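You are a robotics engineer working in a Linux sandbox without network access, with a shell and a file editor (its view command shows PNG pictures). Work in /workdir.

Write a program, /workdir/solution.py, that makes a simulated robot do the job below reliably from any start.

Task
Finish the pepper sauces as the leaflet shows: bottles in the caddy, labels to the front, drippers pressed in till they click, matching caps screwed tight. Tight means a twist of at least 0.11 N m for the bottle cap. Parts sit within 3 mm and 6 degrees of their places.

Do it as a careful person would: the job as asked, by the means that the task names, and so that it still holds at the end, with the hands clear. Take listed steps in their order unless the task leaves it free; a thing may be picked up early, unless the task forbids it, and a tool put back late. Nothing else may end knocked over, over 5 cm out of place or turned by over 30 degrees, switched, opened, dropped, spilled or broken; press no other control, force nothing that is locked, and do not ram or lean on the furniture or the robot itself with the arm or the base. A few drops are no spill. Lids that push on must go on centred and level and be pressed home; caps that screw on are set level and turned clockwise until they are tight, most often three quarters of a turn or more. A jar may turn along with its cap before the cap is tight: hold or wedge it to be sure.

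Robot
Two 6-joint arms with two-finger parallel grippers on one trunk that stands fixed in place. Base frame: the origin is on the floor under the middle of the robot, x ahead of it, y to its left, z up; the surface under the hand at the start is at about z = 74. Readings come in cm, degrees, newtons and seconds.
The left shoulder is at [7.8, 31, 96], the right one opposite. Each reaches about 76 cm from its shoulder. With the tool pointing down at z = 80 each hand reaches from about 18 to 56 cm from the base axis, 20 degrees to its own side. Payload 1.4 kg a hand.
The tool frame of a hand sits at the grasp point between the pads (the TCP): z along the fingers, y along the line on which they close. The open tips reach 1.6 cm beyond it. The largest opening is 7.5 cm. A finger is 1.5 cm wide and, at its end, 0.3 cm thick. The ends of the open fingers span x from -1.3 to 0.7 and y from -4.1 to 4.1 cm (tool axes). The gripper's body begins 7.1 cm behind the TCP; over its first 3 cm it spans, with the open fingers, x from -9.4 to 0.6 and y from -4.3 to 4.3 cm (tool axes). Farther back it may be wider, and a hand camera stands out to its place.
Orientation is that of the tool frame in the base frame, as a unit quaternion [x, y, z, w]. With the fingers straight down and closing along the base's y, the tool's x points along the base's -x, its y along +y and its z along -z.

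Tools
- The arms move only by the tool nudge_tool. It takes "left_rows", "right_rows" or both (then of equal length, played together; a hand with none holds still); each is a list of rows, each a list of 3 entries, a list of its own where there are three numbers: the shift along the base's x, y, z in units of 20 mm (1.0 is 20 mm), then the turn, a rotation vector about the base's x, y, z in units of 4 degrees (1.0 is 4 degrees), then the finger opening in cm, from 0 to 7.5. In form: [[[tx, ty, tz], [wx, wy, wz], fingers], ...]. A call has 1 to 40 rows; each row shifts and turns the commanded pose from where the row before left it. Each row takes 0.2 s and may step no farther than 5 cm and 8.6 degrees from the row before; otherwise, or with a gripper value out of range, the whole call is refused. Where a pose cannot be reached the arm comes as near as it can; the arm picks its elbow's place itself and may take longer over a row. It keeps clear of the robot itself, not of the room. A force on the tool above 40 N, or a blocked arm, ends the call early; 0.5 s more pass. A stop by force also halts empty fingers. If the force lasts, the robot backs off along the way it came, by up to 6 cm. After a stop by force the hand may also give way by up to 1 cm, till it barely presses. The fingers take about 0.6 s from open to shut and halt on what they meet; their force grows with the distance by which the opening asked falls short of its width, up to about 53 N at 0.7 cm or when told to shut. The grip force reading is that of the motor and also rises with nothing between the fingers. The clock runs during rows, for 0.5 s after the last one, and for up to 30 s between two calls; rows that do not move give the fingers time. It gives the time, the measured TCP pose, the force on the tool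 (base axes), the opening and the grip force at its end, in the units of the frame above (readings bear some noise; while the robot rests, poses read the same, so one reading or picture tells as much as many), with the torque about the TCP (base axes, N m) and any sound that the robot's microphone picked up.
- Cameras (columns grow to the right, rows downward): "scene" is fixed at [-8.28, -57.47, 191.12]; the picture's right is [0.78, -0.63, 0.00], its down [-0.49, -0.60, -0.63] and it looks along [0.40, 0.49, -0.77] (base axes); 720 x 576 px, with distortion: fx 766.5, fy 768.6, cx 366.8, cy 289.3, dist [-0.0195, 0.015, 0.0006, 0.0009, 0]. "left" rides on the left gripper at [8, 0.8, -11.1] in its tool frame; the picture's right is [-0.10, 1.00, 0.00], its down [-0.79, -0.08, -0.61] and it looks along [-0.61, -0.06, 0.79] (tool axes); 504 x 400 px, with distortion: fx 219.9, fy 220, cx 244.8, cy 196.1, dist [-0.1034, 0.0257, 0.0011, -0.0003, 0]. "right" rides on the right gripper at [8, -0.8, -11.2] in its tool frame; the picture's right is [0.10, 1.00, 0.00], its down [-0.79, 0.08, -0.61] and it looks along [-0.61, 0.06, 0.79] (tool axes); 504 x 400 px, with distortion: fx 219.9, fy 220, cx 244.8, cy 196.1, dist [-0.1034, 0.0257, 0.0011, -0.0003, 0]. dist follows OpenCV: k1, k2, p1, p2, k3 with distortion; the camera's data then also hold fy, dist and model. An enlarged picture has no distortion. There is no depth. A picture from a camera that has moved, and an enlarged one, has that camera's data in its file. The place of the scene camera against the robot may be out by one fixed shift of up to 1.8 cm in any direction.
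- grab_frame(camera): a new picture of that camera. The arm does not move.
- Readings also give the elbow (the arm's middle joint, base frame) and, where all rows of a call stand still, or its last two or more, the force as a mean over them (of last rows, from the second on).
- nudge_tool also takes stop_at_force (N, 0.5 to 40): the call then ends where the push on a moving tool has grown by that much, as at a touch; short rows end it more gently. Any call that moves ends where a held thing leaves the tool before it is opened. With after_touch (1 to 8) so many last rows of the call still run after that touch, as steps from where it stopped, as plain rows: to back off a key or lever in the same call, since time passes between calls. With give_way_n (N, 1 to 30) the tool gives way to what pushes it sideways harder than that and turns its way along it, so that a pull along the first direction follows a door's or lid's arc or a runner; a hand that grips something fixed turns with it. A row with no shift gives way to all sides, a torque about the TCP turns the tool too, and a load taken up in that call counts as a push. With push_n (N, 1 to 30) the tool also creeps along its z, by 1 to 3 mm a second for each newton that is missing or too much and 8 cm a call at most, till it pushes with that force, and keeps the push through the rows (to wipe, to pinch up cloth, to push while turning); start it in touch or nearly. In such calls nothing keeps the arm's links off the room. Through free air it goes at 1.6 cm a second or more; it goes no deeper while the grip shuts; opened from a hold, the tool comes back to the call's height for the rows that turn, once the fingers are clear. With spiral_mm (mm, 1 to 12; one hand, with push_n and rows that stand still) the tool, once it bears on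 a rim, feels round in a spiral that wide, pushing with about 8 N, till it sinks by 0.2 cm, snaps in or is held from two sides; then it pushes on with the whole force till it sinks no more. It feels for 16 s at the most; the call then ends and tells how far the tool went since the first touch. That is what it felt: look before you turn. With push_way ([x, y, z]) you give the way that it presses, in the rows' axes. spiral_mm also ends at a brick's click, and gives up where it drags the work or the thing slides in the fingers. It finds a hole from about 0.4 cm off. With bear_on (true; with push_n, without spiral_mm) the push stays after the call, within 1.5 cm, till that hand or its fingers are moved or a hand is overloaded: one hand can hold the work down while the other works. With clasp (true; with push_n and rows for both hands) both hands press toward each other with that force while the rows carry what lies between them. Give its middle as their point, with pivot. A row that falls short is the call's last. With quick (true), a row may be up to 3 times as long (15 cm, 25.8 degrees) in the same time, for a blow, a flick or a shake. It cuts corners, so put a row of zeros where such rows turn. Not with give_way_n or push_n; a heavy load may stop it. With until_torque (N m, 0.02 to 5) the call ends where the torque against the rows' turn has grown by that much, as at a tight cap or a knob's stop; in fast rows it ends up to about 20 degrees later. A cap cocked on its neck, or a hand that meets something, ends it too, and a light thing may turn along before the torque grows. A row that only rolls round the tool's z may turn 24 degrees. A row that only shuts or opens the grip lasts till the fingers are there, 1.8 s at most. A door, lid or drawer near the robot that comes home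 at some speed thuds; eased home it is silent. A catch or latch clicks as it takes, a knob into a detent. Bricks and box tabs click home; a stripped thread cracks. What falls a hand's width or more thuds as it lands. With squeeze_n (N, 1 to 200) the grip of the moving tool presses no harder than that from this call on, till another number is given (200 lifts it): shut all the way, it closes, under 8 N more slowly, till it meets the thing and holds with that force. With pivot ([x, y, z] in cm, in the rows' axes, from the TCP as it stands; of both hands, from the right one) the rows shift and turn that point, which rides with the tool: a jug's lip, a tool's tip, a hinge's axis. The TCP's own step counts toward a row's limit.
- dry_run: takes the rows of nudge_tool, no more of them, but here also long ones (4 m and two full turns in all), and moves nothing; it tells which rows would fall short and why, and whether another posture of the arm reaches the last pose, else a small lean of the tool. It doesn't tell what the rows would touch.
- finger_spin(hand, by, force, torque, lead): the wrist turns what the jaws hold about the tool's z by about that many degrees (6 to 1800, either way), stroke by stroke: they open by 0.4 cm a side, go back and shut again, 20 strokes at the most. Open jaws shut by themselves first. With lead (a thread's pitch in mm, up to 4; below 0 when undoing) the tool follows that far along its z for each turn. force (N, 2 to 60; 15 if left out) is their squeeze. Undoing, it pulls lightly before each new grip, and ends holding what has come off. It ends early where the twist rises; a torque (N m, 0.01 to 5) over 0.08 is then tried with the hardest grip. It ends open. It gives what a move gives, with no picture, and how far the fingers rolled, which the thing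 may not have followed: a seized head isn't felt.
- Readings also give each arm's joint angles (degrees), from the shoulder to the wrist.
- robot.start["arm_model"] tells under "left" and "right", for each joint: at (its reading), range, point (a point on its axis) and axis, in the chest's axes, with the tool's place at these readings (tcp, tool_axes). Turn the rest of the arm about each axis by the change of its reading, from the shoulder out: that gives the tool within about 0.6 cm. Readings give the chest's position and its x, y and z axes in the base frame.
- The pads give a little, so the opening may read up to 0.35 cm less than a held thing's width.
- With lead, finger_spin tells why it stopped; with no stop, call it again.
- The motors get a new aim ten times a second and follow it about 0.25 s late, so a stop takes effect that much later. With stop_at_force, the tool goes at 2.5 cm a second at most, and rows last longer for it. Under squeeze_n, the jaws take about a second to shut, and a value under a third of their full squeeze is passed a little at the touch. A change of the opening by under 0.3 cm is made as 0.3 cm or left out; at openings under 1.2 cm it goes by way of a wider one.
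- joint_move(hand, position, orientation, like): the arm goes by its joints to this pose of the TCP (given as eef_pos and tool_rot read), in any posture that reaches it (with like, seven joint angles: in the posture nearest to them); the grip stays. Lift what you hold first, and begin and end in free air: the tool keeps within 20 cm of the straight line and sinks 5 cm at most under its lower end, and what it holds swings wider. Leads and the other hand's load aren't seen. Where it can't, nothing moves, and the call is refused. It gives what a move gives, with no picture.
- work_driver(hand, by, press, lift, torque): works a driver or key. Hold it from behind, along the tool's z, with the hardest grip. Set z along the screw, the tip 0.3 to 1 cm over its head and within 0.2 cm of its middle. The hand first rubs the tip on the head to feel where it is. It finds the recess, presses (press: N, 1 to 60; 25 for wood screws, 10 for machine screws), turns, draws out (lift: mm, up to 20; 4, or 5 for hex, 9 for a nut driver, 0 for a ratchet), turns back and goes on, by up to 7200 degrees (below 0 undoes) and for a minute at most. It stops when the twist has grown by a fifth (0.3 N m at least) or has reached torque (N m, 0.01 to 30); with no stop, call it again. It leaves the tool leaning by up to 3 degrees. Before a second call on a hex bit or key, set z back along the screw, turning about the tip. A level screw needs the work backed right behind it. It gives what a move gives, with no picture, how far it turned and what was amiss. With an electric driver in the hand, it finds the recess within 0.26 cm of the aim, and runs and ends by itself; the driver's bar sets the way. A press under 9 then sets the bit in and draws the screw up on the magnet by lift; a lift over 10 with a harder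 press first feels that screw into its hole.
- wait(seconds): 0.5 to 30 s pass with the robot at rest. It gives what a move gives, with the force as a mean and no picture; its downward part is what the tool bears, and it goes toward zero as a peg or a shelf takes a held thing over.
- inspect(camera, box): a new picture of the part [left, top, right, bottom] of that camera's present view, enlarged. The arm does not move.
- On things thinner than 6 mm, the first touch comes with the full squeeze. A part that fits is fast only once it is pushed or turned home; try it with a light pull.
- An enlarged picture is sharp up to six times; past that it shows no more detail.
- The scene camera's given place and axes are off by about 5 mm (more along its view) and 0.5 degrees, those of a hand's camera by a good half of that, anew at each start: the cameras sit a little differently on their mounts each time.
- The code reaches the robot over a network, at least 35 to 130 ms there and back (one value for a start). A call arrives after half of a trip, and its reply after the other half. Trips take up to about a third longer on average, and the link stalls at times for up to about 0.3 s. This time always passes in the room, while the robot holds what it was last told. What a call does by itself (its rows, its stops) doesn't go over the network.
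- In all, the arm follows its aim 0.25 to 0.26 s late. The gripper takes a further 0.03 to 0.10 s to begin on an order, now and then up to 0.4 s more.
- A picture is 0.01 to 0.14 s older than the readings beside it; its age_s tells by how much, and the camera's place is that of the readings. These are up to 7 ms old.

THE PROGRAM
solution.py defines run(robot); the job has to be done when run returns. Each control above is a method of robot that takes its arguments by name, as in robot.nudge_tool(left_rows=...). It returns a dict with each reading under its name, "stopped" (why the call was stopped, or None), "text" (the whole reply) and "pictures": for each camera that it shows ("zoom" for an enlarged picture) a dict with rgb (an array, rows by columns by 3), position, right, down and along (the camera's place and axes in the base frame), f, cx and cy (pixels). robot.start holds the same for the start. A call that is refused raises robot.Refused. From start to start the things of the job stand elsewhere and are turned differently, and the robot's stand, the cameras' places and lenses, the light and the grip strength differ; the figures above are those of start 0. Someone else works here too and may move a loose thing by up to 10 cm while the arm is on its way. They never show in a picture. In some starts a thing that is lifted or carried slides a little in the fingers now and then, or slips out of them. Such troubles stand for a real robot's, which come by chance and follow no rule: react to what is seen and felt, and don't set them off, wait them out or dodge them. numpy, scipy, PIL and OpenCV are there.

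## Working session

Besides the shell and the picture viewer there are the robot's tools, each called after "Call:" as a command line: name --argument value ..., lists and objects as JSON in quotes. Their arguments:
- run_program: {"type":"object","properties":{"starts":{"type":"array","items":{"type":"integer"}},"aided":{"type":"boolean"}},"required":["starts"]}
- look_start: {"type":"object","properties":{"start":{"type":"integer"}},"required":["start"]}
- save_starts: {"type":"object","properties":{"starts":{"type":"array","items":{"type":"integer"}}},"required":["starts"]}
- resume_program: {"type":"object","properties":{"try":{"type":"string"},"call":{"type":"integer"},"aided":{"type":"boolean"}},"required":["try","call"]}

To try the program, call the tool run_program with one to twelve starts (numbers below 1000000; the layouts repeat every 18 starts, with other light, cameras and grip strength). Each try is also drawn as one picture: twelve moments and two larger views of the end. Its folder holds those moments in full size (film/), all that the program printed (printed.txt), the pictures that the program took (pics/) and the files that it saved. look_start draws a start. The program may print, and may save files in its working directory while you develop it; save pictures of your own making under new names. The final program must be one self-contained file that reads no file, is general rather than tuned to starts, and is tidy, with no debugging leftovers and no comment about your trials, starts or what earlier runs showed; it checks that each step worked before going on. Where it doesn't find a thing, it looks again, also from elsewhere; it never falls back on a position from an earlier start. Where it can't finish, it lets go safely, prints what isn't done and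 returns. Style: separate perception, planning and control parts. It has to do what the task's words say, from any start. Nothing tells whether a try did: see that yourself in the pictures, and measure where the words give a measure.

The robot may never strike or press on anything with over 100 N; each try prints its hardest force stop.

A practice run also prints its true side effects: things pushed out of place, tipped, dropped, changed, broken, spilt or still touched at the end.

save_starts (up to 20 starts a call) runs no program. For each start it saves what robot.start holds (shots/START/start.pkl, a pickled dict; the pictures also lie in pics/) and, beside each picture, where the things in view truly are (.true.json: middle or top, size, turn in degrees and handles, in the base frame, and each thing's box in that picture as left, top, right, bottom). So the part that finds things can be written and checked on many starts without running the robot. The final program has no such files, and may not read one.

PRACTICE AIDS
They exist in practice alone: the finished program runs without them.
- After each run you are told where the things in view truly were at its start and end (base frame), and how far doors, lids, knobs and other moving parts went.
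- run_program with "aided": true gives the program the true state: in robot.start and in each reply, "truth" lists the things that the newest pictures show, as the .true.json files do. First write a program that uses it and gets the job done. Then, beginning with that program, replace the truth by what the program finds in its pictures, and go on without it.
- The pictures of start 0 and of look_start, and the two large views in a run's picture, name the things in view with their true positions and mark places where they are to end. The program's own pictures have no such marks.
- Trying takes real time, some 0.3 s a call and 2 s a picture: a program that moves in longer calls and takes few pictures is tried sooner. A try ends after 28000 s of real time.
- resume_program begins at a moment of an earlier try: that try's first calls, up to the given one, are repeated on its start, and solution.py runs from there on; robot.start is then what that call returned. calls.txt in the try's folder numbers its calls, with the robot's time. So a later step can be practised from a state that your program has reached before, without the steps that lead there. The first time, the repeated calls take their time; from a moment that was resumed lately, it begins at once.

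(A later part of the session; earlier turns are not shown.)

```bash
cd /workdir/dev; cat src/b_scene.py; cat trace.py; cat lg.sh
```

```text
def seeds(view, thing, known):
    """Places at which the picture shows a large enough patch of the thing's colour with table round it,
    and none of the known things."""
    mask, wood = np.uint8(view.mask(thing.colour) & (view.blind == 0)), view.mask("wood")
    for other in known:
        if other.colour == thing.colour:
            mask[cv2.dilate(view.silhouette(other.shape, other.pose), np.ones((5, 5))) > 0] = 0
    mask = cv2.morphologyEx(cv2.morphologyEx(mask, cv2.MORPH_OPEN, np.ones((2, 2))), cv2.MORPH_CLOSE, np.ones((5, 5)))
    count, labels, stats, middles = cv2.connectedComponentsWithStats(mask)
    found = []
    for label in range(1, count):
        frame, area = upright(view.on_level(middles[label], TABLE + thing.shape.middle[2])), stats[label, cv2.CC_STAT_AREA]
        if area > 15 and 15 < frame[0, 3] < 80 and abs(frame[1, 3]) < 65:
            share = area / max(view.silhouette(thing.shape, frame, glass=0).sum(), 1)
            near, far = (cv2.dilate(np.uint8(labels == label), np.ones((size, size))) for size in (5, 13))
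            if 0.2 < share < 3 and wood[far > near].mean() > 0.25:
                found.append((abs(np.log(share / 0.8)), frame))
    return [frame for _, frame in sorted(found, key=lambda seed: seed[0])[:3]]


def share_of(view, mask, points, others=()):
    """The share of the points that lie on the mask, of those in plain sight, and the share in plain sight."""
    values, seen = view.lookup(mask, points)
    toward = (view.eye - points) / norm(view.eye - points, axis=1, keepdims=True)
    sight = points[:, None] + toward[:, None] * np.linspace(0.3, 18, 36)[:, None]
    for shape, frame in others:
        seen &= ~(shape.depth(apply(inv(frame), sight)) > -0.1).any(1)
    return values[seen].sum() / max(seen.sum(), 1), seen.mean()


def coverage(view, thing, frame, others):
    """How well a thing's colour fills its outline, but for labels and the like, and keeps within it; at most 1."""
    inside, mask = view.silhouette(thing.shape, frame, glass=0), view.mask(thing.colour)
    hidden, distance = view.blind > 0, norm(apply(frame, thing.shape.middle) - view.eye)
    band = np.ones((2 * int(0.8 * view.f / max(distance, 8)) + 1,) * 2)
    around = (cv2.dilate(inside, band) > inside) & ~hidden
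    for other, other_frame in others:
        outline = view.silhouette(other, other_frame) > 0
        around &= ~outline
        if norm(apply(other_frame, other.middle) - view.eye) < distance:
            hidden |= outline
    shown = (inside > 0) & ~hidden
    if shown.sum() < 0.2 * inside.sum() + 20:
        return 0.0
    return min(mask[shown].mean() / (0.7 if thing.period else 0.9), 1) - mask[around].sum() / (around.sum() + 1)


class Scene:
    """Where the parts are, as last seen."""

    def __init__(self):
        self.caddy, self.rest = Thing("caddy", CADDY, "brown", 180), Thing("dripper rest", REST, "brown", 180)
        self.bottles = {colour: Thing(colour + " bottle", BOTTLE, colour, 90) for colour in COLOURS}
        self.caps = {colour: Thing(colour + " cap", CAP, colour) for colour in COLOURS}
        self.drippers = [Thing("dripper", DRIPPER, "white") for _ in COLOURS]
        self.things = [self.caddy, *self.bottles.values(), self.rest, *self.drippers, *self.caps.values()]
        for slot, dripper in enumerate(self.drippers, -1):
            dripper.sit(self.rest, pose([slot * REST_PITCH, 0, REST_TOP]))
        self.near_edge = 60.0

    def loose(self):
        return [thing for thing in self.things if thing.known and thing.carrier is None]

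    def missing(self):
        return [thing for thing in self.things if thing.local is None]

    def riders(self, carrier):
        return [thing for thing in self.things if thing.carrier is carrier]

    def pocket(self, colour):
        """Where a bottle belongs in the caddy's frame, with its label toward the caddy's strip."""
        place = pose([(COLOURS.index(colour) - 1) * POCKET_PITCH, 0, POCKET_FLOOR])
        return self.caddy.front @ place @ inv(self.bottles[colour].front)

    def around(self, thing, frame):
        """The shapes and poses of what may hide a thing that stands at `frame`."""
        nearby = [(other.shape, other.pose) for other in self.things
                  if other is not thing and other.known and not other.rides_on(thing)]
        riding = [(rider.shape, frame @ rider.local) for rider in self.riders(thing)]
        riding += [(top.shape, frame @ rider.local @ top.local) for rider in self.riders(thing) for top in self.riders(rider)]
        return riding + [(shape, at) for shape, at in nearby if apart(at, frame) < shape.radius + thing.shape.radius + 14]

    def gap(self, shape, frame, ignore=()):
        """How far a shape at each of some upright poses stays from the loose things."""
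        points = np.vstack([apply(other.pose, other.shape.cloud) for other in self.loose() if other not in ignore])
        out = np.abs(apply(inv(frame), points)[..., :2]) - shape.foot[:, :2].max(0)
        return norm(np.maximum(out, 0), axis=-1).min(-1)

    def examine(self, view, thing, guess, radius, yaws, lean):
        """The best fit of an upright thing near a guess, for a camera whose lean is in doubt by `lean`.
        Its `score` tells how well its colour fills its outline."""
        shape, mask = thing.shape, view.mask(thing.colour)
        shift = max(1.0, np.radians(lean) * norm(place_of(guess) - view.eye))
        slack = np.array([shift, shift, shift, lean + 1.5, lean + 1.5, 6 if thing.period else 0.1])

        def fitted(frame, outline=None):
            fit = fit_edges(view, shape, frame, slack, self.around(thing, frame), outline)
            fit.score = coverage(view, thing, fit.frame, self.around(thing, fit.frame))
            return fit

        trials = [match_mask(view, shape, guess @ spun(yaw), mask, radius, self.around(thing, guess)) for yaw in yaws]
        fits = [fitted(frame, mask) for frame, score in sorted(trials, key=lambda trial: -trial[1])[:3] if score > 0.1]
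        best = max(fits, key=Fit.merit, default=Fit(guess))
        start = levelled(best.frame if radius > 2 else guess, shape.middle)
        for yaw in (0, -10, 10, -20, 20)[:5 if shape is BOTTLE else 1]:
            if best.score > 0.4 and (best.share < 0.86 or yaw == 0):
                frame = match_edges(view, shape, start @ spun(yaw), 1.0, 1.0, self.around(thing, start))
                best = max(best, fitted(frame), key=Fit.merit)
        return best

    def track_held(self, view, thing, hand):
        """The best fit of a held thing, which may have slid between the pads and pivoted about them."""
        others = [other for other in self.around(thing, thing.pose) if other[0] is not REST]
        best = Fit(thing.pose)
        for radius, pivot in itertools.product((0.9, 2.5), (0, 4, -4, 9, -9, 15, -15)):
            if best.share > (0.88 if radius < 1 else 0.6):
                break
            start = hand @ pose(rotation=turn([0, pivot, 0])) @ thing.local
            guess = match_edges(view, thing.shape, start, radius, radius / 2, others)
            fit = fit_edges(view, thing.shape, guess, np.array([0.4, 0.12, 0.4, 1, 3, 1]), others, axes=hand)
            if fit.share > best.share + 0.04:
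                best = fit
        return best

    def track_standing(self, view, thing):
        """The best fit of a thing that stands close before the hand. Of a bottle with a dripper in it
        little shows but faint glass, so that is kept to the height that its pocket gives it."""
        others = [other for other in self.around(thing, thing.pose) if other[0] is not REST]
        if not any(rider.shape is DRIPPER for rider in self.riders(thing)):
            guess = match_edges(view, thing.shape, thing.pose, 0.9, 0.5, others)
            return fit_edges(view, thing.shape, guess, np.array([0.3, 0.3, 0.3, 0.5, 0.5, 1]), others)
        others = [other for other in others if other[0] is not DRIPPER or apart(other[1], thing.pose) > 2]
        guess = match_edges(view, PLUGGED, thing.pose, 0.9, 0.25, others)
        neck, level = (apply(frame, BOTTLE_TOP * UP) for frame in (guess, thing.carrier.pose @ thing.seat))
        guess = shifted(guess, view.on_level(view.project(neck), level[2]) - neck)
        return fit_edges(view, PLUGGED, guess, np.array([0.3, 0.3, 0.03, 0.5, 0.5, 1]), others)

    def stands_free(self, view, thing, frame):
        """Whether the table shows round the foot of a thing, as it does not round a drawing or a part of another."""
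        ring = thing.shape.foot * (1 + 1.2 / np.abs(thing.shape.foot).max(0).clip(0.1))
        wood, seen = share_of(view, view.mask("wood"), apply(frame, ring), [(thing.shape, frame), *self.around(thing, frame)])
        middle = apply(frame, thing.shape.middle)
        inside = [other.shape.solids[0].depth(apply(inv(other.pose), middle) * [1, 1, 0] + UP) > -1
                  for other in self.loose() if other is not thing]
        return wood > 0.45 and seen > 0.1 and not any(inside)

    def face_points(self, thing, side):
        """Where a bottle's label or the caddy's strip would be if this side were its front, and the way it faces."""
        patch = grid(np.linspace(-10, 10, 30), [-4], [1.8, 2.5, 3.2]) if thing is self.caddy else grid(
            np.linspace(-1.1, 1.1, 7), [-2], np.linspace(4.3, 7.2, 9))
        frame = thing.pose @ spun(side * thing.period)
        return apply(frame, patch), -frame[:3, 1]

    def read_faces(self, view, thing):
        """Add what a picture shows of a bottle's label or of the caddy's strip."""
        others = self.around(thing, thing.pose)
        for side in range(len(thing.faces)):
            points, normal = self.face_points(thing, side)
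            toward = view.eye - points.mean(0)
            if normal @ toward > 0.2 * norm(toward):
                paper, seen = share_of(view, view.mask("paper"), points, others)
                plain = share_of(view, view.mask(thing.colour), points, others)[0]
                thing.faces[side] += (seen > 0.4) * seen * (int(paper > 0.4) - int(paper < 0.15 and plain > 0.4))


# ---- development tracing (not part of the final program) ----
import time as _time; _t0=_time.time()
import pickle as _pk, collections as _co, traceback as _tb, builtins as _bi
from PIL import Image as _Im
np.set_printoptions(precision=2,suppress=True,linewidth=200)
_log=open('log.txt','w'); _S=dict(n=0,calls=0,clock=0,job=None,text='',truth={},force=None); _ring=_co.deque(maxlen=10)
def LOG(*a): _bi.print('[%d %.0f]'%(_S['calls'],_time.time()-_t0),*a,file=_log,flush=True)
_said=set()
def print(*a):
    LOG('PRINT',*a); t=' '.join(str(x) for x in a)[:110]
    if t not in _said and len(_said)<5: _said.add(t); _bi.print(t)
def _draw(view,shape,frame,others,name):
    im=view.rgb.copy()
    im[cv2.morphologyEx(view.blind,cv2.MORPH_GRADIENT,np.ones((2,2),np.uint8))>0]=(90,90,255)
    for p in view.project(apply(frame,visible_edges(view,shape,frame,others)[0])): cv2.circle(im,(int(round(p[0])),int(round(p[1]))),0,(0,255,255),-1)
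    cv2.putText(im,name,(4,14),0,0.5,(255,255,255),1); return im
def _dump():
    while _ring:
        n,view,shape,guess,fit,others,wood,vf=_ring.popleft(); view.frame=vf
        nm=[k for k,v in globals().items() if v is shape]
        _Im.fromarray(_draw(view,shape,fit.frame,others,'%d sh%.2f'%(n,fit.share))).save('v%04d.jpg'%n,quality=90)
        _pk.dump(dict(rgb=cv2.imencode('.png',view.rgb)[1],f=view.f,centre=view.centre,frame=view.frame,blind=cv2.imencode('.png',view.blind)[1],wood=wood,T=fit.frame,guess=guess,shape=nm,others=[([k for k,v in globals().items() if v is s],f) for s,f in others]),open('k%04d.pkl'%n,'wb'))
_last={}
_fe=fit_edges
def fit_edges(view,shape,guess,slack,others=(),*a,**k):
    f=_fe(view,shape,guess,slack,others,*a,**k); _last.update(view=view,shape=shape,guess=guess,fit=f,others=others); return f
def _note(arm,view,shape,guess,fit,others):
    _S['n']+=1; _ring.append((_S['n'],view,shape,guess,fit,others,arm.wood if arm else None,view.frame))
    if ALL: _dump()
ALL=False
_ex=Scene.examine
def _examine(self,view,thing,guess,*a):
    f=_ex(self,view,thing,guess,*a); arm=min(_S['job'].arms,key=lambda a:norm(place_of(a.pose@a.mount)-view.eye))
    _note(arm,view,thing.shape,guess,f,self.around(thing,f.frame))
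    LOG('  v%d examine'%_S['n'],arm.side[0],thing.name,'r%.1f sc %.2f sh %.2f n %d'%(a[0],f.score,f.share,f.count),'at',place_of(f.frame),'moved',place_of(f.frame-guess),'yaw %.1f tilt %.1f'%(yaw_of(f.frame),tilt_of(f.frame)),'err',arm.error.round(1))
    return f
Scene.examine=_examine
_cu=Crew.close_up
for _n in ('track_held','track_standing'):
    def _mk(f):
        def g(*a): r=f(*a); _last['fit']=r; return r
        return g
    setattr(Scene,_n,_mk(getattr(Scene,_n)))
def _close(self,arm,thing,*a,**k):
    g=thing.pose; ok=_cu(self,arm,thing,*a,**k); f=_last['fit']; _note(arm,_last['view'],_last['shape'],g,f,_last['others'])
    held=thing.carrier is arm
    LOG('  v%d close'%_S['n'],thing.name,'held' if held else '',ok,'sh %.2f n %d'%(f.share,f.count),'moved',place_of(f.frame-g),'turn',turn_of(f.frame@inv(g)).round(1),'tilt %.1f'%tilt_of(f.frame),'local',place_of(thing.local))
    return ok
Crew.close_up=_close
_tk=Arm.take
def _take(self,reply):
    _tk(self,reply); _S['clock']=reply['clock']; _S['force']=np.array(reply[self.side+'_force'])
    ex=[l[:140] for l in reply['text'].split('\n') if 'heard' in l]
    if reply['stopped'] or ex: LOG('    reply',(reply['stopped'] or '')[:70],ex,'force',_S['force'],'width',self.width)
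Arm.take=_take
def _wrap(cls,name,show=lambda self,r,*a,**k:'',before=False):
    f=getattr(cls,name)
    def g(self,*a,**k):
        if before: LOG(name,*[getattr(x,'name',getattr(x,'side',x if isinstance(x,str) else '')) for x in a])
        r=f(self,*a,**k); s=show(self,r,*a,**k)
        if s: LOG('   ',name,s)
        return r
    setattr(cls,name,g)
def _hp(T): return '%s h%.0f t%.0f'%(place_of(T).round(1),wrap(heading_of(T)),tilt_of(T))
for _n in 'survey put_caddy_back set_bottle set_dripper set_cap tighten pick put_down slide read_front visit find_again align finish'.split(): _wrap(Job,_n,before=True)
_wrap(Crew,'travel',lambda s,r,arm,T:arm.side[0]+' '+_hp(T)+' miss %s'%arm.miss(T,np.zeros(3))[0])
_wrap(Arm,'settle',lambda s,r,T,point=(0,0,0),**k:'' if r else 'missed %s %s'%s.miss(T,np.array(point,float)))
_wrap(Arm,'grip',lambda s,r,*a:'%s -> %.2f at %s'%(a,r,_hp(s.pose)))
_wrap(Arm,'roll',lambda s,r,*a,**k:'%.0f j6 %.1f twist %.3f'%(a[0],s.joints[5],s.twist))
_wrap(Arm,'lower',lambda s,r,*a,**k:'%s force %s'%(place_of(s.pose),_S['force']))
_wrap(Arm,'calibrate',lambda s,r:'%s %s %s'%(s.side,r,place_of(s.mount-s.given_mount)))
_wrap(Scene,'read_faces',lambda s,r,v,t:str(t.faces))
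_wrap(Job,'see_neck',lambda s,r,*a:str(r-[0,0,BOTTLE_TOP]))
_wrap(Job,'survey',lambda s,r:'edge %.1f'%s.scene.near_edge)
_wrap(Planner,'grasp',lambda s,r,t,*a:r and '%.1f %s %s'%(r[0],r[1].side,_hp(t.pose@r[2])))
_wrap(Planner,'stroke',lambda s,r,t:r and '%s %.0f %.0f'%(r[0].side,r[1],r[2]))
_wrap(Planner,'slide_grip',lambda s,r,T:'to %s %.0f strain %.1f '%(place_of(T),yaw_of(T),s.strain(T))+(r and '%s %s %s'%(r[0].side,r[1].name,_hp(r[1].pose@r[3])) or 'none'))
_rec=Job.recover
def _recover(self,t): LOG('RECOVER',t,''.join(_tb.format_list(_tb.extract_tb(t.__traceback__)[1:])).count('\n') and [f.name+':%d'%f.lineno for f in _tb.extract_tb(t.__traceback__) if f.name!='g']); _dump(); return _rec(self,t)
Job.recover=_recover
_ji=Job.__init__
def _init(self,robot):
    _S['job']=self
    class P:
        start=robot.start; Refused=robot.Refused
        def __getattr__(_,n):
            def call(**k):
                _S['calls']+=1; return getattr(robot,n)(**k)
            return call
    _ji(self,P())
Job.__init__=_init
_run=run
def run(robot):
    try: _run(robot)
    except Exception:
        LOG(_tb.format_exc()); _dump(); raise
    finally: _bi.print('wall %.0f cpu %.0f fits %d'%(_time.time()-_t0,_time.process_time(),_S['n']))
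#!/bin/bash
# key lines of a run's log
grep -v " examine \| close \|read_faces\| travel \|^\[[0-9]* [0-9]*s\] visit\| roll \| lower \|calibrate.*False" $1/log.txt | cut -c1-${2:-170}
```

```bash
cd /workdir/dev; cat src/b_perception.py
```

```text
# ======================================================================================
# Perception: colour masks, coarse matching and edge fitting of the known shapes
# ======================================================================================

USUAL_WOOD = np.array([0.15, 0.26, 5.12])


def chroma(rgb):
    """Log red over green, log green over blue, and log brightness."""
    log = np.log(cv2.GaussianBlur(rgb, (0, 0), 0.8).astype(np.float32) + 8)
    return np.dstack([log[..., 0] - log[..., 1], log[..., 1] - log[..., 2], log.mean(2)])


def camera_pose(picture):
    axes = np.array([picture["right"], picture["down"], picture["along"]]).T
    return pose(picture["position"], Rotation.from_matrix(axes).as_matrix())


class View:
    """A picture without distortion and the pose of its camera. Colours count from the table's wood."""

    def __init__(self, picture, frame, wood=USUAL_WOOD):
        self.rgb, self.frame = np.ascontiguousarray(picture["rgb"]), frame
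        self.f, self.centre = float(picture["f"]), np.array([picture["cx"], picture["cy"]], float)
        self.size = np.array(self.rgb.shape[1::-1])
        self.blind = np.zeros(self.rgb.shape[:2], np.uint8)
        if "dist" in picture:
            lens = np.array([[self.f, 0, self.centre[0]], [0, self.f, self.centre[1]], [0, 0, 1]])
            raw = lens.copy()
            raw[1, 1] = picture.get("fy", self.f)
            self.rgb = cv2.undistort(self.rgb, raw, np.asarray(picture["dist"], float), None, lens)
        self.log = np.log(self.rgb.astype(np.float32) + 20)
        self.tint = chroma(self.rgb) - np.asarray(wood, np.float32)

    @property
    def eye(self):
        return self.frame[:3, 3]

    def project(self, points):
        local = (np.asarray(points) - self.eye) @ self.frame[:3, :3]
        return self.f * local[..., :2] / np.maximum(local[..., 2:], 0.5) + self.centre

    def ray(self, pixels):
        flat = (np.asarray(pixels, float) - self.centre) / self.f
        return np.concatenate([flat, np.ones(flat.shape[:-1] + (1,))], -1) @ self.frame[:3, :3].T

    def on_level(self, pixels, z):
        ray = self.ray(pixels)
        return self.eye + ray * (z - self.eye[2]) / np.minimum(ray[..., 2:], -1e-3)

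    def lookup(self, image, points):
        """The image's values at points in space, and which of the points are in open view."""
        pixels = np.rint(self.project(points)).astype(int)
        inside = ((pixels >= 3) & (pixels < self.size - 3)).all(-1)
        x, y = np.moveaxis(np.clip(pixels, 0, self.size - 1), -1, 0)
        return image[y, x], inside & (self.blind[y, x] == 0)

    def silhouette(self, shape, frame, glass=1):
        image = np.zeros(self.blind.shape, np.uint8)
        for loft in shape.solids:
            rings = np.clip(self.project(apply(frame, loft.rings)), -5000, 5000)
            for band in zip(rings[:-1], rings[1:]):
                hull = cv2.convexHull(np.rint(np.vstack(band)).astype(np.int32))
                cv2.fillConvexPoly(image, hull, glass if loft.glass else 1)
        return image

    def mask(self, colour):
        a, b, light = np.moveaxis(self.tint, 2, 0)
        if colour == "green":
            olive = (a < 0) & (b > 0.2) & ((b < 0.55) | (light < -0.6))
            return olive | (a < -0.19) & (b > -0.08) & (a < b - 0.3)
        if colour == "yellow":
            return (a > -0.15) & (a < 0.36) & (b > 0.28) & (b > 1.8 * a + 0.12) & ~self.mask("green")
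        if colour == "red":
            return (a > 0.33) & (b < 0.9 * a - 0.27)
        if colour == "brown":
            return (a > 0.09) & (a < 0.55) & (b > 0.9 * a - 0.27) & (b < 1.2 * a + 0.07)
        if colour == "white":
            return (a < -0.03) & (a > -0.25) & (b < -0.07) & (light > -0.75)
        if colour == "wood":
            return (np.abs(a - 0.01) < 0.08) & (b > -0.1) & (b < 0.2) & (light > -0.9)
        return (a > -0.17) & (a < 0.08) & (b > -0.35) & (b < 0.15)      # paper, in any light


def wood_colour(view):
    """The table's colour for this camera, from the stretch of it in front of the robot."""
    tint, seen = view.lookup(view.tint, grid(range(30, 60), range(-40, 40), [TABLE]))
    wood = tint[seen & (np.abs(tint[:, 0]) < 0.15) & (np.abs(tint[:, 1] - 0.03) < 0.16) & (tint[:, 2] > -0.8)]
    return USUAL_WOOD + (np.median(wood, 0) if len(wood) > 40 else 0)


def table_edge(view, nearest):
    """How near to the robot the picture shows unbroken table, going back from x = `nearest`."""
    wood = view.mask("wood") & (view.tint[..., 2] > -0.5)
    for x in np.arange(nearest, 12, -0.5):
        values, seen = view.lookup(wood, grid([x], range(-20, 21), [TABLE]))
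        if seen.sum() < 12 or values[seen].mean() < 0.6:
            break
        nearest = x
    return nearest


def visible_edges(view, shape, frame, others, spacing=4.0):
    """Points along the shape's edges that nothing hides, with the edges' directions."""
    eye = apply(inv(frame), view.eye)
    starts, ends = shape.edges(eye)
    lengths = norm(view.project(apply(frame, ends)) - view.project(apply(frame, starts)), axis=1).clip(1e-6, 2000)
    run = np.r_[0, np.cumsum(lengths)]
    at = np.arange(spacing / 2, run[-1], spacing)
    index = np.searchsorted(run, at) - 1
    along = (ends - starts)[index]
    points = starts[index] + along * ((at - run[index]) / lengths[index])[:, None]
    shown = view.lookup(view.blind, apply(frame, points))[1]
    points, along = points[shown], along[shown]
    toward = (eye - points) / norm(eye - points, axis=1, keepdims=True)
    sight = points[:, None] + toward[:, None] * np.r_[0, np.geomspace(0.1, 14, 30)][:, None]
    hidden = (shape.depth(sight) > 0.03).any(1)
    for other, other_frame in others:
        hidden |= (other.depth(apply(inv(other_frame) @ frame, sight)) > 0.03).any(1)
    return points[~hidden], along[~hidden] / norm(along[~hidden], axis=1, keepdims=True)


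def edge_pixels(view, frame, points, along):
    """Where edge points lie in the picture, and the directions across their edges."""
    pixels = view.project(apply(frame, points))
    tangents = view.project(apply(frame, points + 0.01 * along)) - pixels
    return pixels, tangents[:, ::-1] * [1, -1] / (norm(tangents, axis=1, keepdims=True) + 1e-12)


def edge_strength(slope):
    """A change of colour counts for more than one of brightness, which a shadow also makes."""
    grey = slope.mean(-1, keepdims=True)
    return np.sqrt(grey[..., 0] ** 2 + 3 * ((slope - grey) ** 2).sum(-1))


def profiles(image, pixels, normals, steps):
    """The image across each of the points, averaged a little way along the edge."""
    tangents = normals[:, ::-1] * [1, -1]
    taps = (pixels[:, None, None] + normals[:, None, None] * steps[:, None, None]
            + tangents[:, None, None] * np.arange(-2.0, 3.0)[:, None]).astype(np.float32).reshape(len(pixels), -1, 2)
    values = cv2.remap(np.float32(image), taps[..., 0], taps[..., 1], cv2.INTER_LINEAR, borderMode=cv2.BORDER_REPLICATE)
    return values.reshape(len(pixels), len(steps), 5, -1).mean(2)


def edge_peaks(view, pixels, normals, reach, mask=None, expected=None):
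    """Offsets and strengths of the edges across each point: those of the picture, or those of a
    mask that run the same way round as the expected one's."""
    steps = np.arange(-reach - 3, reach + 4.0)
    slope = gaussian_filter1d(profiles(view.log if mask is None else mask, pixels, normals, steps),
                              1.0, 1, order=1, mode="nearest")
    if mask is None:
        strength = edge_strength(slope)
    else:
        sense = np.rint(np.diff(profiles(expected, pixels, normals, np.array([-2.5, 2.5]))[..., 0]))
        strength = 0.25 * np.maximum(slope[..., 0] * sense, 0)
    before, here, after = strength[:, 2:-4], strength[:, 3:-3], strength[:, 4:-2]
    offsets = steps[3:-3] + 0.5 * (before - after) / np.minimum(before - 2 * here + after, -1e-6)
    return offsets, np.where((here > before) & (here >= after) & (here > 0.012), here, 0)


class Fit:
    """A fitted pose, with the share and the number of the edge points that the picture bears out."""

    def __init__(self, frame, share=0.0, count=0, spread=None):
        self.frame, self.share, self.count, self.score = frame, share, count, 0.0
        self.spread = np.full(6, 9.0) if spread is None else spread

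    def merit(self):
        return self.share + self.score / 2


def fit_edges(view, shape, guess, slack, others=(), mask=None, axes=np.eye(4)):
    """Move the shape till its edges lie on the picture's, and first on a mask's outline if one is given.
    `slack` is the doubt in the guess: three shifts along and three turns about the `axes`."""
    axes, rough, reaches = np.kron(np.eye(2), axes[:3, :3]), () if mask is None else (16, 8), (5, 3, 3)
    prior = axes @ np.diag(np.r_[slack[:3], np.radians(slack[3:])] ** -2.0) @ axes.T
    frame = guess
    for stage, reach in enumerate((*rough, *reaches)):
        points, along = visible_edges(view, shape, frame, others)
        if len(points) < 10:
            return Fit(frame)
        pixels, normals = edge_pixels(view, frame, points, along)
        outline = (mask, view.silhouette(shape, frame, glass=0)) if stage < len(rough) else ()
        offsets, strengths = edge_peaks(view, pixels, normals, reach, *outline)
        for width in np.geomspace(0.6 * reach, max(0.25 * reach, 0.7), 4):
            world, middle = apply(frame, points), apply(frame, shape.middle)
            gaps = offsets - ((view.project(world) - pixels) * normals).sum(1, keepdims=True)
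            votes = np.sqrt(np.minimum(strengths / 0.08, 1)) * np.exp(-0.5 * (gaps / width) ** 2)
            best = np.arange(len(points)), votes.argmax(1)
            gap, vote = gaps[best], votes[best]
            local = (world - view.eye) @ view.frame[:3, :3]
            pull = np.c_[normals, -(normals * local[:, :2]).sum(1) / local[:, 2]] * view.f / local[:, 2:]
            pull = pull @ view.frame[:3, :3].T
            jacobian = np.c_[pull, np.cross(world - middle, pull)]
            weighted = jacobian.T * vote / (2 * width) ** 2
            back = np.r_[apply(guess, shape.middle) - middle, np.radians(turn_of(guess @ inv(frame)))]
            normal = weighted @ jacobian + prior
            step = np.linalg.solve(normal, weighted @ gap + prior @ back)
            rotation = turn(np.degrees(step[3:])) @ frame[:3, :3]
            frame = pose(middle + step[:3] - rotation @ shape.middle, rotation)
    good = (vote > 0.1) & (np.abs(gap) < 1.3)
    spread = np.sqrt(np.diag(inv(normal)))
    return Fit(frame, good.mean(), good.sum(), np.r_[spread[:3], np.degrees(spread[3:])])


def match_edges(view, shape, guess, radius, depth, others=()):
    """Try every place within `radius` across the view and `depth` along it, and give the one at
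    which the shape's edges meet the most edges of the picture."""
    points, along = visible_edges(view, shape, guess, others)
    if len(points) < 10:
        return guess
    middle = apply(guess, points.mean(0))
    distance = (middle - view.eye) @ view.frame[:3, 2]
    scale = min(1.0, 32 * distance / view.f)
    image = cv2.GaussianBlur(cv2.resize(view.log, None, fx=scale, fy=scale, interpolation=cv2.INTER_AREA), (0, 0), 0.9)
    down, right = np.gradient(image, axis=(0, 1))
    pad, maps = int(radius * view.f / distance * scale) + 1, []
    for angle in np.arange(8) * np.pi / 8:
        strength = np.sqrt(np.minimum(edge_strength(right * np.cos(angle) + down * np.sin(angle)) / 0.06, 1))
        maps.append(np.pad(np.float32(strength - cv2.GaussianBlur(strength, (0, 0), 3.0)), pad + 20))
    pixels, normals = edge_pixels(view, guess, points, along)
    bins = np.rint(np.arctan2(normals[:, 1], normals[:, 0]) * 8 / np.pi).astype(int) % 8
    centre, best = view.project(middle), (-np.inf,)
    offsets = np.arange(-pad, pad + 1.0)
    penalty = 0.02 * len(points) * np.add.outer(offsets ** 2, offsets ** 2) / pad ** 2
    for closer in np.linspace(-depth, depth, 2 * int(np.ceil(depth / 0.25)) + 1):
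        grown = centre + (pixels - centre) * distance / (distance - closer)
        corners = np.clip(np.rint((grown + 0.5) * scale - 0.5).astype(int) + 20, 0, np.array(image.shape[1::-1]) + 39)
        score = sum(maps[k][y:y + 2 * pad + 1, x:x + 2 * pad + 1] for k, (x, y) in zip(bins, corners)) - penalty
        y, x = np.unravel_index(score.argmax(), score.shape)
        best = max(best, (score[y, x], closer, x - pad, y - pad))
    _, closer, *moved = best
    return shifted(guess, view.eye + view.ray(centre + np.array(moved) / scale) * (distance - closer) - middle)


def match_mask(view, shape, guess, mask, radius, others=()):
    """Slide the shape over its level, by up to `radius`, to where its silhouette best covers the
    mask and its surroundings do not. Gives the pose and a score from -1 to 1."""
    middle = apply(guess, shape.middle)
    per_cm = view.f / max(norm(middle - view.eye), 1.0)
    evidence = np.where(view.blind > 0, 0, 2.0 * mask - 1).astype(np.float32)
    inside = view.silhouette(shape, guess, glass=0)
    for other, other_frame in others:
        if norm(apply(other_frame, other.middle) - view.eye) < norm(middle - view.eye):
            evidence[view.silhouette(other, other_frame) > 0] = 0
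    scale = min(1.0, 7.0 / per_cm * max(1.0, 3.0 / shape.radius))
    evidence, inside = (cv2.resize(image.astype(np.float32), None, fx=scale, fy=scale, interpolation=cv2.INTER_AREA)
                        for image in (evidence, inside))
    if inside.sum() < 6:
        return guess, -1.0
    band = 2 * max(2, int(0.25 * np.sqrt(inside.sum()) ** 0.85)) + 1
    around = cv2.dilate(inside, np.ones((band, band))) - inside
    kernel = 0.6 * inside / inside.sum() - 0.4 * around / max(around.sum(), 1)
    x, y, w, h = cv2.boundingRect((kernel != 0).astype(np.uint8))
    pad = int(radius * per_cm * scale) + 1
    window = cv2.copyMakeBorder(evidence, pad, pad, pad, pad, cv2.BORDER_CONSTANT)[y:y + h + 2 * pad, x:x + w + 2 * pad]
    _, score, _, where = cv2.minMaxLoc(cv2.matchTemplate(window, kernel[y:y + h, x:x + w], cv2.TM_CCORR))
    moved = view.on_level(view.project(middle) + (np.array(where) - pad) / scale, middle[2])
    return shifted(guess, moved - middle), score


def fingertip_rays(view, tips):
    """The directions in which the two open fingertips are seen, or None against a dark background."""
    rays = []
    for tip in view.project(tips):
        half = int(view.f * 0.06)
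        left, top = np.rint(tip - half).astype(int)
        light = view.tint[max(top, 0):top + 2 * half, max(left, 0):left + 2 * half, 2]
        if light.shape != (2 * half, 2 * half):
            return None
        dark, bright = np.percentile(light[-half // 2:], 8), np.median(light[:half])
        level = np.log((np.exp(dark) + np.exp(bright)) / 2)
        _, labels, stats, _ = cv2.connectedComponentsWithStats((light < min(level, dark + 0.6)).astype(np.uint8))
        finger = np.bincount(labels[-1], minlength=2)[1:].argmax() + 1
        if bright - dark < 0.7 or finger >= len(stats) or stats[finger, cv2.CC_STAT_TOP] < 3:
            return None
        rows, columns = np.nonzero(labels == finger)
        apex = rows <= rows.min() + view.f * 0.004
        if np.ptp(columns[apex]) > view.f * 0.025:
            return None
        rays.append(view.ray([left + columns[apex].mean(), top + rows.min() - 0.5]))
    return rays
```

```bash
cd /workdir/dev; ls ../runs | tail -12; ./lg.sh ../runs/026_start36 190 | head -150
```

```text
022_start26
022_start31
022_start33
023_start16
024_start16
025_start1
025_start16
026_start36
026_start37
026_start38
026_start40
026_start70
[0 0] survey
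[3 5]     calibrate left True [-0.39 -0.04  0.83]
[4 6]     calibrate right True [-0.47  0.08  0.05]
[22 23] visit green bottle
[24 27] visit yellow bottle
[26 29] visit red bottle
[28 33] visit dripper rest
[31 38] visit green cap
[33 41] visit yellow cap
[35 44] visit red cap
[37 46] visit caddy
[41 54] read_front caddy
[41 54]     survey edge 33.5
[41 54] set_bottle red
[41 55] slide 
[41 55]     slide_grip to [41.26  2.94 74.09] 99 strain 9.1 left caddy [50.5  3.4 77.9] h-51 t20
[58 77]     settle missed [-0.   -0.16 -0.23] [-0.09 -0.09  0.5 ]
[59 80]     grip (0, 25) -> 3.33 at [50.6  2.8 78.1] h-54 t20
[62 88]     grip (5.5,) -> 5.53 at [42.3 -0.8 77.2] h11 t23
[64 91] read_front red bottle
[64 91] visit red bottle  
[66 95]     grasp 0.0 left [38.7 23.8 80.4] h38 t15
[66 95] pick left red bottle 
[75 107]     grip (0, 30) -> 3.98 at [39.  23.6 80.8] h38 t15
[89 135]     settle missed [-0.08  0.12 -0.28] [ 0.57 -2.51 -0.17]
[106 160]     settle missed [-0.08  0.07 -0.32] [ 0.37 -0.8   0.91]
[110 168]     grip (5.4,) -> 5.38 at [43.3 -4.6 81.9] h-78 t16
[113 172] set_bottle yellow
[113 172] read_front yellow bottle
[113 172] visit yellow bottle  
[115 177]     grasp 0.1 left [57.  30.5 80.4] h-5 t15
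[115 177] pick left yellow bottle 
[123 187]     grip (0, 30) -> 3.98 at [56.5 29.6 80.7] h-5 t15
[148 231]     grip (5.4,) -> 5.38 at [41.6  3.  81.7] h-79 t15
[151 234] set_bottle green
[151 234] read_front green bottle
[151 234]     grasp 0.8 left [62.2 22.3 80.8] h1 t25
[151 234] pick left green bottle 
[160 247]     grip (0, 30) -> 3.98 at [62.1 22.6 81. ] h1 t26
[183 287]     grip (5.4,) -> 5.38 at [40.6 10.9 82. ] h12 t26
[186 290] set_dripper green
[186 291]     grasp 12.0 right [ 40.9 -27.2  77.3] h78 t0
[186 291] pick right dripper 
[203 327]     settle missed [-0.11 -0.06 -0.26] [ 0.11 -0.22 -0.95]
[208 343]     settle missed [-0.11 -0.1  -0.29] [ 0.56 -0.2  -1.  ]
[209 347]     grip (0, 30) -> 1.85 at [ 40.8 -27.6  77.3] h78 t1
[212 356] put_down right 
[212 356] PRINT Starting over: no room to set the dripper down
[212 356] RECOVER no room to set the dripper down ['attempt:1811', 'set_dripper:1704', 'fetch:1594', 'put_down:1563']
[214 361] set_dripper green
[214 365] put_down right 
[214 365] PRINT Starting over: no room to set the dripper down
[214 365] RECOVER no room to set the dripper down ['attempt:1811', 'set_dripper:1704', 'fetch:1594', 'put_down:1563']
[216 371] set_dripper green
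[216 374] put_down right 
[216 374] PRINT Starting over: no room to set the dripper down
[216 374] RECOVER no room to set the dripper down ['attempt:1811', 'set_dripper:1704', 'fetch:1594', 'put_down:1563']
[218 380] set_dripper green
[218 384] put_down right 
[218 384] PRINT Starting over: no room to set the dripper down
[218 384] RECOVER no room to set the dripper down ['attempt:1811', 'set_dripper:1704', 'fetch:1594', 'put_down:1563']
[220 389] set_dripper green
[220 393] put_down right 
[220 393] PRINT Starting over: no room to set the dripper down
[220 393] RECOVER no room to set the dripper down ['attempt:1811', 'set_dripper:1704', 'fetch:1594', 'put_down:1563']
[222 399] set_dripper green
[222 403] put_down right 
[222 403] PRINT Starting over: no room to set the dripper down
[222 403] set_dripper yellow
[222 403] align right yellow bottle   
[232 427]     see_neck [0.03 0.57 3.03]
[235 432]     see_neck [0.   0.24 1.25]
[237 434]     see_neck [0.07 0.15 1.28]
[250 453]     see_neck [-0.   -0.11  0.06]
[251 458]     reply stopped in row 14 (right hand): the force on the tool changed by as mu [] force [ 0.  -2.4  2.1] width 1.85
[252 464]     reply stopped in row 21 (right hand): the force on the tool changed by as mu ['heard: snap'] force [ 0.5 -1.6  4.3] width 1.85
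[254 467]     grip (3.6,) -> 3.55 at [41.2  2.7 89. ] h-78 t4
[256 469] set_dripper red
[256 470]     grasp 1.5 right [ 41.7 -22.4  77.2] h77 t0
[256 470] pick right dripper 
[274 495]     settle missed [ 0.07  0.06 -0.23] [-0.16  0.15  0.54]
[275 498]     grip (0, 30) -> 1.85 at [ 41.9 -22.8  77.3] h77 t1
[278 502] align right red bottle   
[282 511]     see_neck [-0.34  0.04  3.29]
[284 514]     see_neck [-0.48  0.07  1.71]
[291 522]     see_neck [0.02 0.12 1.2 ]
[297 531]     see_neck [-0.13 -0.03  0.84]
[297 531] PRINT Starting over: the dripper did not find the neck
[297 531] RECOVER the dripper did not find the neck ['attempt:1811', 'set_dripper:1706']
[300 537] set_dripper red
[300 537] align right red bottle   
[304 542]     see_neck [-0.25  0.07  2.95]
[307 545]     see_neck [-0.13  0.17  2.01]
[309 548]     see_neck [-0.25  0.    0.92]
[316 558]     see_neck [ 0.01 -0.01  0.18]
[317 563]     reply stopped in row 14 (right hand): the force on the tool changed by as mu [] force [-0.7 -0.7  2.9] width 1.85
[318 569]     reply stopped in row 19 (right hand): the force on the tool changed by as mu ['heard: snap'] force [0.4 0.4 3.8] width 1.85
[320 572]     grip (3.6,) -> 3.55 at [42.9 -4.3 88.8] h-63 t4
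[322 574] set_dripper green
[322 574]     grasp 12.0 right [ 43.1 -18.   77.3] h92 t0
[322 574] pick right dripper 
[340 603]     settle missed [-0.01  0.13 -0.32] [ 0.07 -0.22 -0.27]
[345 613]     settle missed [-0.01  0.16 -0.26] [ 0.33 -0.36  0.05]
[346 615]     grip (0, 30) -> 1.85 at [ 42.9 -17.6  77.1] h90 t1
[349 623] put_down right 
[349 623] PRINT Starting over: no room to set the dripper down
[349 623] RECOVER no room to set the dripper down ['attempt:1811', 'set_dripper:1704', 'fetch:1594', 'put_down:1563']
[352 631] set_dripper green
[352 635] put_down right 
[352 635] PRINT Starting over: no room to set the dripper down
[352 635] RECOVER no room to set the dripper down ['attempt:1811', 'set_dripper:1704', 'fetch:1594', 'put_down:1563']
[354 641] set_dripper green
[354 645] put_down right 
[354 645] PRINT Starting over: no room to set the dripper down
[354 645] RECOVER no room to set the dripper down ['attempt:1811', 'set_dripper:1704', 'fetch:1594', 'put_down:1563']
[356 650] set_dripper green
[356 654] put_down right 
[356 654] PRINT Starting over: no room to set the dripper down
[356 654] RECOVER no room to set the dripper down ['attempt:1811', 'set_dripper:1704', 'fetch:1594', 'put_down:1563']
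[358 659] set_dripper green
[358 663] put_down right 
[358 663] PRINT Starting over: no room to set the dripper down
[358 663] RECOVER no room to set the dripper down ['attempt:1811', 'set_dripper:1704', 'fetch:1594', 'put_down:1563']
[360 669] set_dripper green
[360 672] put_down right 
[360 672] PRINT Starting over: no room to set the dripper down
[360 672] put_down right 
[360 672] PRINT Starting over: no room to set the dripper down
[360 672] RECOVER no room to set the dripper down ['attempt:1811', 'empty_hands:1575', 'put_down:1563']
[362 678] put_down right 
[362 678] PRINT Starting over: no room to set the dripper down
[362 678] RECOVER no room to set the dripper down ['attempt:1811', 'empty_hands:1575', 'put_down:1563']
[364 681] put_down right 
[364 681] PRINT Starting over: no room to set the dripper down
[364 681] RECOVER no room to set the dripper down ['attempt:1811', 'empty_hands:1575', 'put_down:1563']
[366 683] put_down right 
[366 683] PRINT Starting over: no room to set the dripper down
[366 683] RECOVER no room to set the dripper down ['attempt:1811', 'empty_hands:1575', 'put_down:1563']
[368 686] put_down right 
[368 686] PRINT Starting over: no room to set the dripper down
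[368 686] RECOVER no room to set the dripper down ['attempt:1811', 'empty_hands:1575', 'put_down:1563']
[370 689] put_down right 
[370 689] PRINT Starting over: no room to set the dripper down
[370 689] put_caddy_back
[370 689] slide 
[370 689]     slide_grip to [53.26  5.94 74.09] 39 strain 55.1 left yellow bottle [40.2  3.  82. ] h12 t45
[386 721]     grip (0, 30) -> 3.98 at [40.9  3.  81.8] h12 t45
[389 733]     grip (6.0,) -> 5.97 at [52.5  6.9 81.4] h-52 t43
[391 737] finish
[391 738] put_down right 
```

```bash
cd /workdir/dev; ./lg.sh ../runs/026_start38 170 | grep -v "settle missed" | head -230 | cut -c1-150 | awk 'NR<=95 || NR>190'; 
```

```text
[0 0] survey
[4 5]     calibrate right True [-0.19  0.1   0.01]
[23 22]     calibrate left True [ 0.08  0.18 -0.15]
[30 28] visit green bottle
[32 31] visit yellow bottle
[34 35] visit red bottle
[36 39] visit dripper rest
[39 45] visit green cap
[41 49] visit yellow cap
[43 52] visit red cap
[45 55] visit caddy
[49 62] read_front caddy
[49 62]     survey edge 22.3
[49 62] set_bottle red
[49 62] slide 
[49 63]     slide_grip to [39.51 -2.08 74.11] 114 strain 3.2 left caddy [44.8 -1.2 77.9] h9 t20
[59 80]     grip (0, 25) -> 3.32 at [44.8 -2.4 77.9] h5 t20
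[62 87]     grip (5.5,) -> 5.54 at [41.3 -5.4 77.7] h25 t21
[64 89] read_front red bottle
[64 89] visit red bottle  
[67 98]     grasp 0.3 right [31.5 15.4 80.5] h117 t25
[67 98] pick right red bottle 
[76 111]     grip (0, 30) -> 3.97 at [30.8 15.  81. ] h114 t25
[96 151]     grip (5.4,) -> 5.37 at [43.3 -8.4 81.7] h-64 t24
[99 155] set_bottle yellow
[99 155] read_front yellow bottle
[99 155]     grasp 0.0 left [35.  44.4 81.2] h7 t15
[99 155] pick left yellow bottle 
[111 171]     grip (0, 30) -> 3.97 at [34.9 44.8 80.9] h5 t15
[146 239]     grip (5.4,) -> 5.37 at [39.9 -2.3 82.4] h-64 t17
[149 242] set_bottle green
[149 242] read_front green bottle
[149 242]     grasp 0.6 left [54.8 19.5 81.2] h-109 t7
[149 242] pick left green bottle 
[161 258]     grip (0, 30) -> 3.97 at [54.2 19.3 80.6] h-110 t7
[199 326]     grip (5.4,) -> 5.37 at [36.5  4.6 82. ] h-63 t8
[202 330] set_dripper green
[202 330]     grasp 2.9 right [ 38.4 -24.9  77.4] h104 t12
[202 330] pick right dripper 
[227 383]     grip (0, 30) -> 1.84 at [ 37.6 -25.2  77.5] h103 t12
[230 388] align right green bottle   
[234 399]     see_neck [ 0.04 -0.29  2.8 ]
[238 405]     see_neck [ 0.2  -0.11  1.87]
[240 408]     see_neck [ 0.17 -0.01  1.41]
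[247 419]     see_neck [-0.02  0.06  0.27]
[248 424]     reply stopped in row 12 (right hand): the force on the tool changed by as mu ['heard: snap'] force [-0.5 -1.9  0.5] width 1.84
[250 428]     grip (3.6,) -> 3.62 at [36.6  5.2 88.9] h41 t14
[252 430] set_dripper red
[252 431]     grasp 1.3 right [ 36.7 -20.1  77.2] h117 t0
[252 431] pick right dripper 
[274 477]     grip (0, 30) -> 1.81 at [ 36.8 -20.3  77.3] h115 t1
[277 481] align right red bottle   
[291 508]     see_neck [-0.22 -0.34  3.13]
[294 512]     see_neck [-0.03 -0.31  1.88]
[297 515]     see_neck [0.   0.02 1.09]
[303 523]     see_neck [0.05 0.07 0.05]
[304 528]     reply stopped in row 13 (right hand): the force on the tool changed by as mu [] force [-1.4 -1.4  0.4] width 1.81
[305 533]     reply stopped in row 16 (right hand): the force on the tool changed by as mu ['heard: snap'] force [ 0.3 -2.2  2.7] width 1.81
[307 536]     grip (3.6,) -> 3.62 at [43.2 -8.1 88.6] h-81 t4
[309 538] set_dripper yellow
[309 539]     grasp 1.3 left [ 35.6 -15.9  77.3] h-168 t0
[309 539] pick left dripper 
[341 581]     grip (0, 30) -> 1.84 at [ 34.9 -17.6  77.8] h-168 t1
[344 584] align left yellow bottle   
[348 596]     see_neck [-0.1   0.1   2.87]
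[351 600]     see_neck [ 0.2  -0.21  1.35]
[354 604]     see_neck [0.2  0.06 1.5 ]
[363 616]     see_neck [ 0.01 -0.    0.17]
[364 620]     reply stopped in row 11 (left hand): the force on the tool changed by as muc ['heard: snap'] force [-2.3  0.5  1.5] width 1.84
[366 623]     grip (3.6,) -> 3.62 at [39.7 -1.8 88.5] h-126 t2
[368 625] set_cap green
[368 626]     grasp 1.2 right [ 38.5 -35.2  76.3] h0 t20
[368 626] pick right green cap 
[379 642]     grip (0, 25) -> 2.92 at [ 38.5 -35.6  76.4] h-0 t20
[382 645] align right green bottle   
[386 658]     see_neck [ 0.45 -0.24  3.  ]
[388 661]     see_neck [ 0.08 -0.27  2.37]
[391 664]     see_neck [ 0.09 -0.08  1.43]
[397 674]     see_neck [-0.05  0.14 -0.46]
[399 677]     grip (5.2,) -> 5.21 at [36.8  5.4 88.9] h42 t17
[400 679] tighten green cap
[400 679]     stroke left 41 -129
[414 702] PRINT Starting over: the caddy is not where it was
[414 702] RECOVER the caddy is not where it was ['attempt:1811', 'set_cap:1731', 'tighten:1756', 'centre:1745']
[417 706] find_again caddy
[420 708] set_cap green
[420 708] tighten green cap
[420 708]     stroke left 37 -133
[434 730] PRINT Starting over: the caddy is not where it was
[434 730] RECOVER the caddy is not where it was ['attempt:1811', 'set_cap:1731', 'tighten:1756', 'centre:1745']
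[437 735] find_again caddy
[440 738] set_cap green
[440 738] tighten green cap
[440 738]     stroke left 37 -133
[454 758] PRINT Starting over: the caddy is not where it was
[869 1497]     slide_grip to [28.73  0.35 73.88] 85 strain 0.5 left green bottle [25.5  2.2 81.4] h-110 t52
[873 1506] PRINT Starting over: the caddy is not where it was
[873 1506] RECOVER the caddy is not where it was ['attempt:1811', 'set_cap:1726', 'fetch:1581', 'bring_caddy_near:1625', 'slide:1605', 'approach:1516'
[875 1508] find_again caddy
[881 1518] set_cap yellow
[881 1518] slide 
[881 1518]     slide_grip to [29.01  0.64 73.83] 90 strain 0.6 left green bottle [23.7  4.2 81.3] h-105 t52
[884 1525] PRINT Starting over: the caddy is not where it was
[884 1525] RECOVER the caddy is not where it was ['attempt:1811', 'set_cap:1726', 'fetch:1581', 'bring_caddy_near:1625', 'slide:1605', 'approach:1516'
[886 1526] find_again caddy
[893 1535] set_cap yellow
[893 1535] slide 
[893 1536]     slide_grip to [29.05 -0.57 74.09] 91 strain 0.0 left green bottle [23.6  4.5 81.6] h-104 t52
[896 1541] PRINT Starting over: the caddy is not where it was
[896 1541] RECOVER the caddy is not where it was ['attempt:1811', 'set_cap:1726', 'fetch:1581', 'bring_caddy_near:1625', 'slide:1605', 'approach:1516'
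[898 1543] find_again caddy
[913 1560] set_cap yellow
[913 1560] slide 
[913 1560]     slide_grip to [29.34  0.36 73.97] 91 strain 0.4 left green bottle [23.9  0.9 81.5] h-104 t52
[921 1573]     grip (0, 30) -> 3.97 at [23.3  0.1 81.7] h-104 t52
[924 1584]     grip (6.0,) -> 5.97 at [28.1  8.6 81.6] h-91 t53
[926 1588]     grasp 2.7 right [ 57.9 -13.   76.2] h0 t30
[926 1588] pick right yellow cap 
[934 1602]     grip (0, 25) -> 2.86 at [ 57.9 -13.6  76.4] h0 t30
[937 1605] align right yellow bottle   
[941 1616]     see_neck [-0.45  0.24  2.88]
[944 1621]     see_neck [-0.23  0.18  2.08]
[948 1626]     see_neck [-0.23  0.11  1.57]
[953 1636]     see_neck [-0.08  0.16 -0.78]
[955 1639]     grip (5.2,) -> 5.16 at [27.8 -0.1 88.7] h24 t28
[956 1640] tighten yellow cap
[956 1641]     stroke right 134 -36
[973 1664]     grip (0, 25) -> 2.92 at [27.2 -0.4 88.9] h134 t1
[979 1685]     reply stopped in row 6 (right hand): the torque grew by the amount asked; th [] force [ 0.1 -1.6  0.2] width 2.89
[980 1687]     reply stopped in row 3 (right hand): the torque grew by the amount asked; th [] force [-0.3 -0.4 -0.8] width 2.89
[981 1688]     reply stopped in row 3 (right hand): the torque grew by the amount asked; th [] force [ 0.5  0.4 -1. ] width 2.89
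[982 1690]     reply stopped in row 3 (right hand): the torque grew by the amount asked; th [] force [ 0.6 -0.4  0.7] width 2.89
[983 1692]     reply stopped in row 3 (right hand): the torque grew by the amount asked; th [] force [ 0.3 -0.1  2.2] width 2.89
[984 1694]     reply stopped in row 3 (right hand): the torque grew by the amount asked; th [] force [1.8 0.2 2.4] width 2.89
[985 1696]     reply stopped in row 3 (right hand): the torque grew by the amount asked; th [] force [ 1.  -1.5  2.1] width 2.89
```

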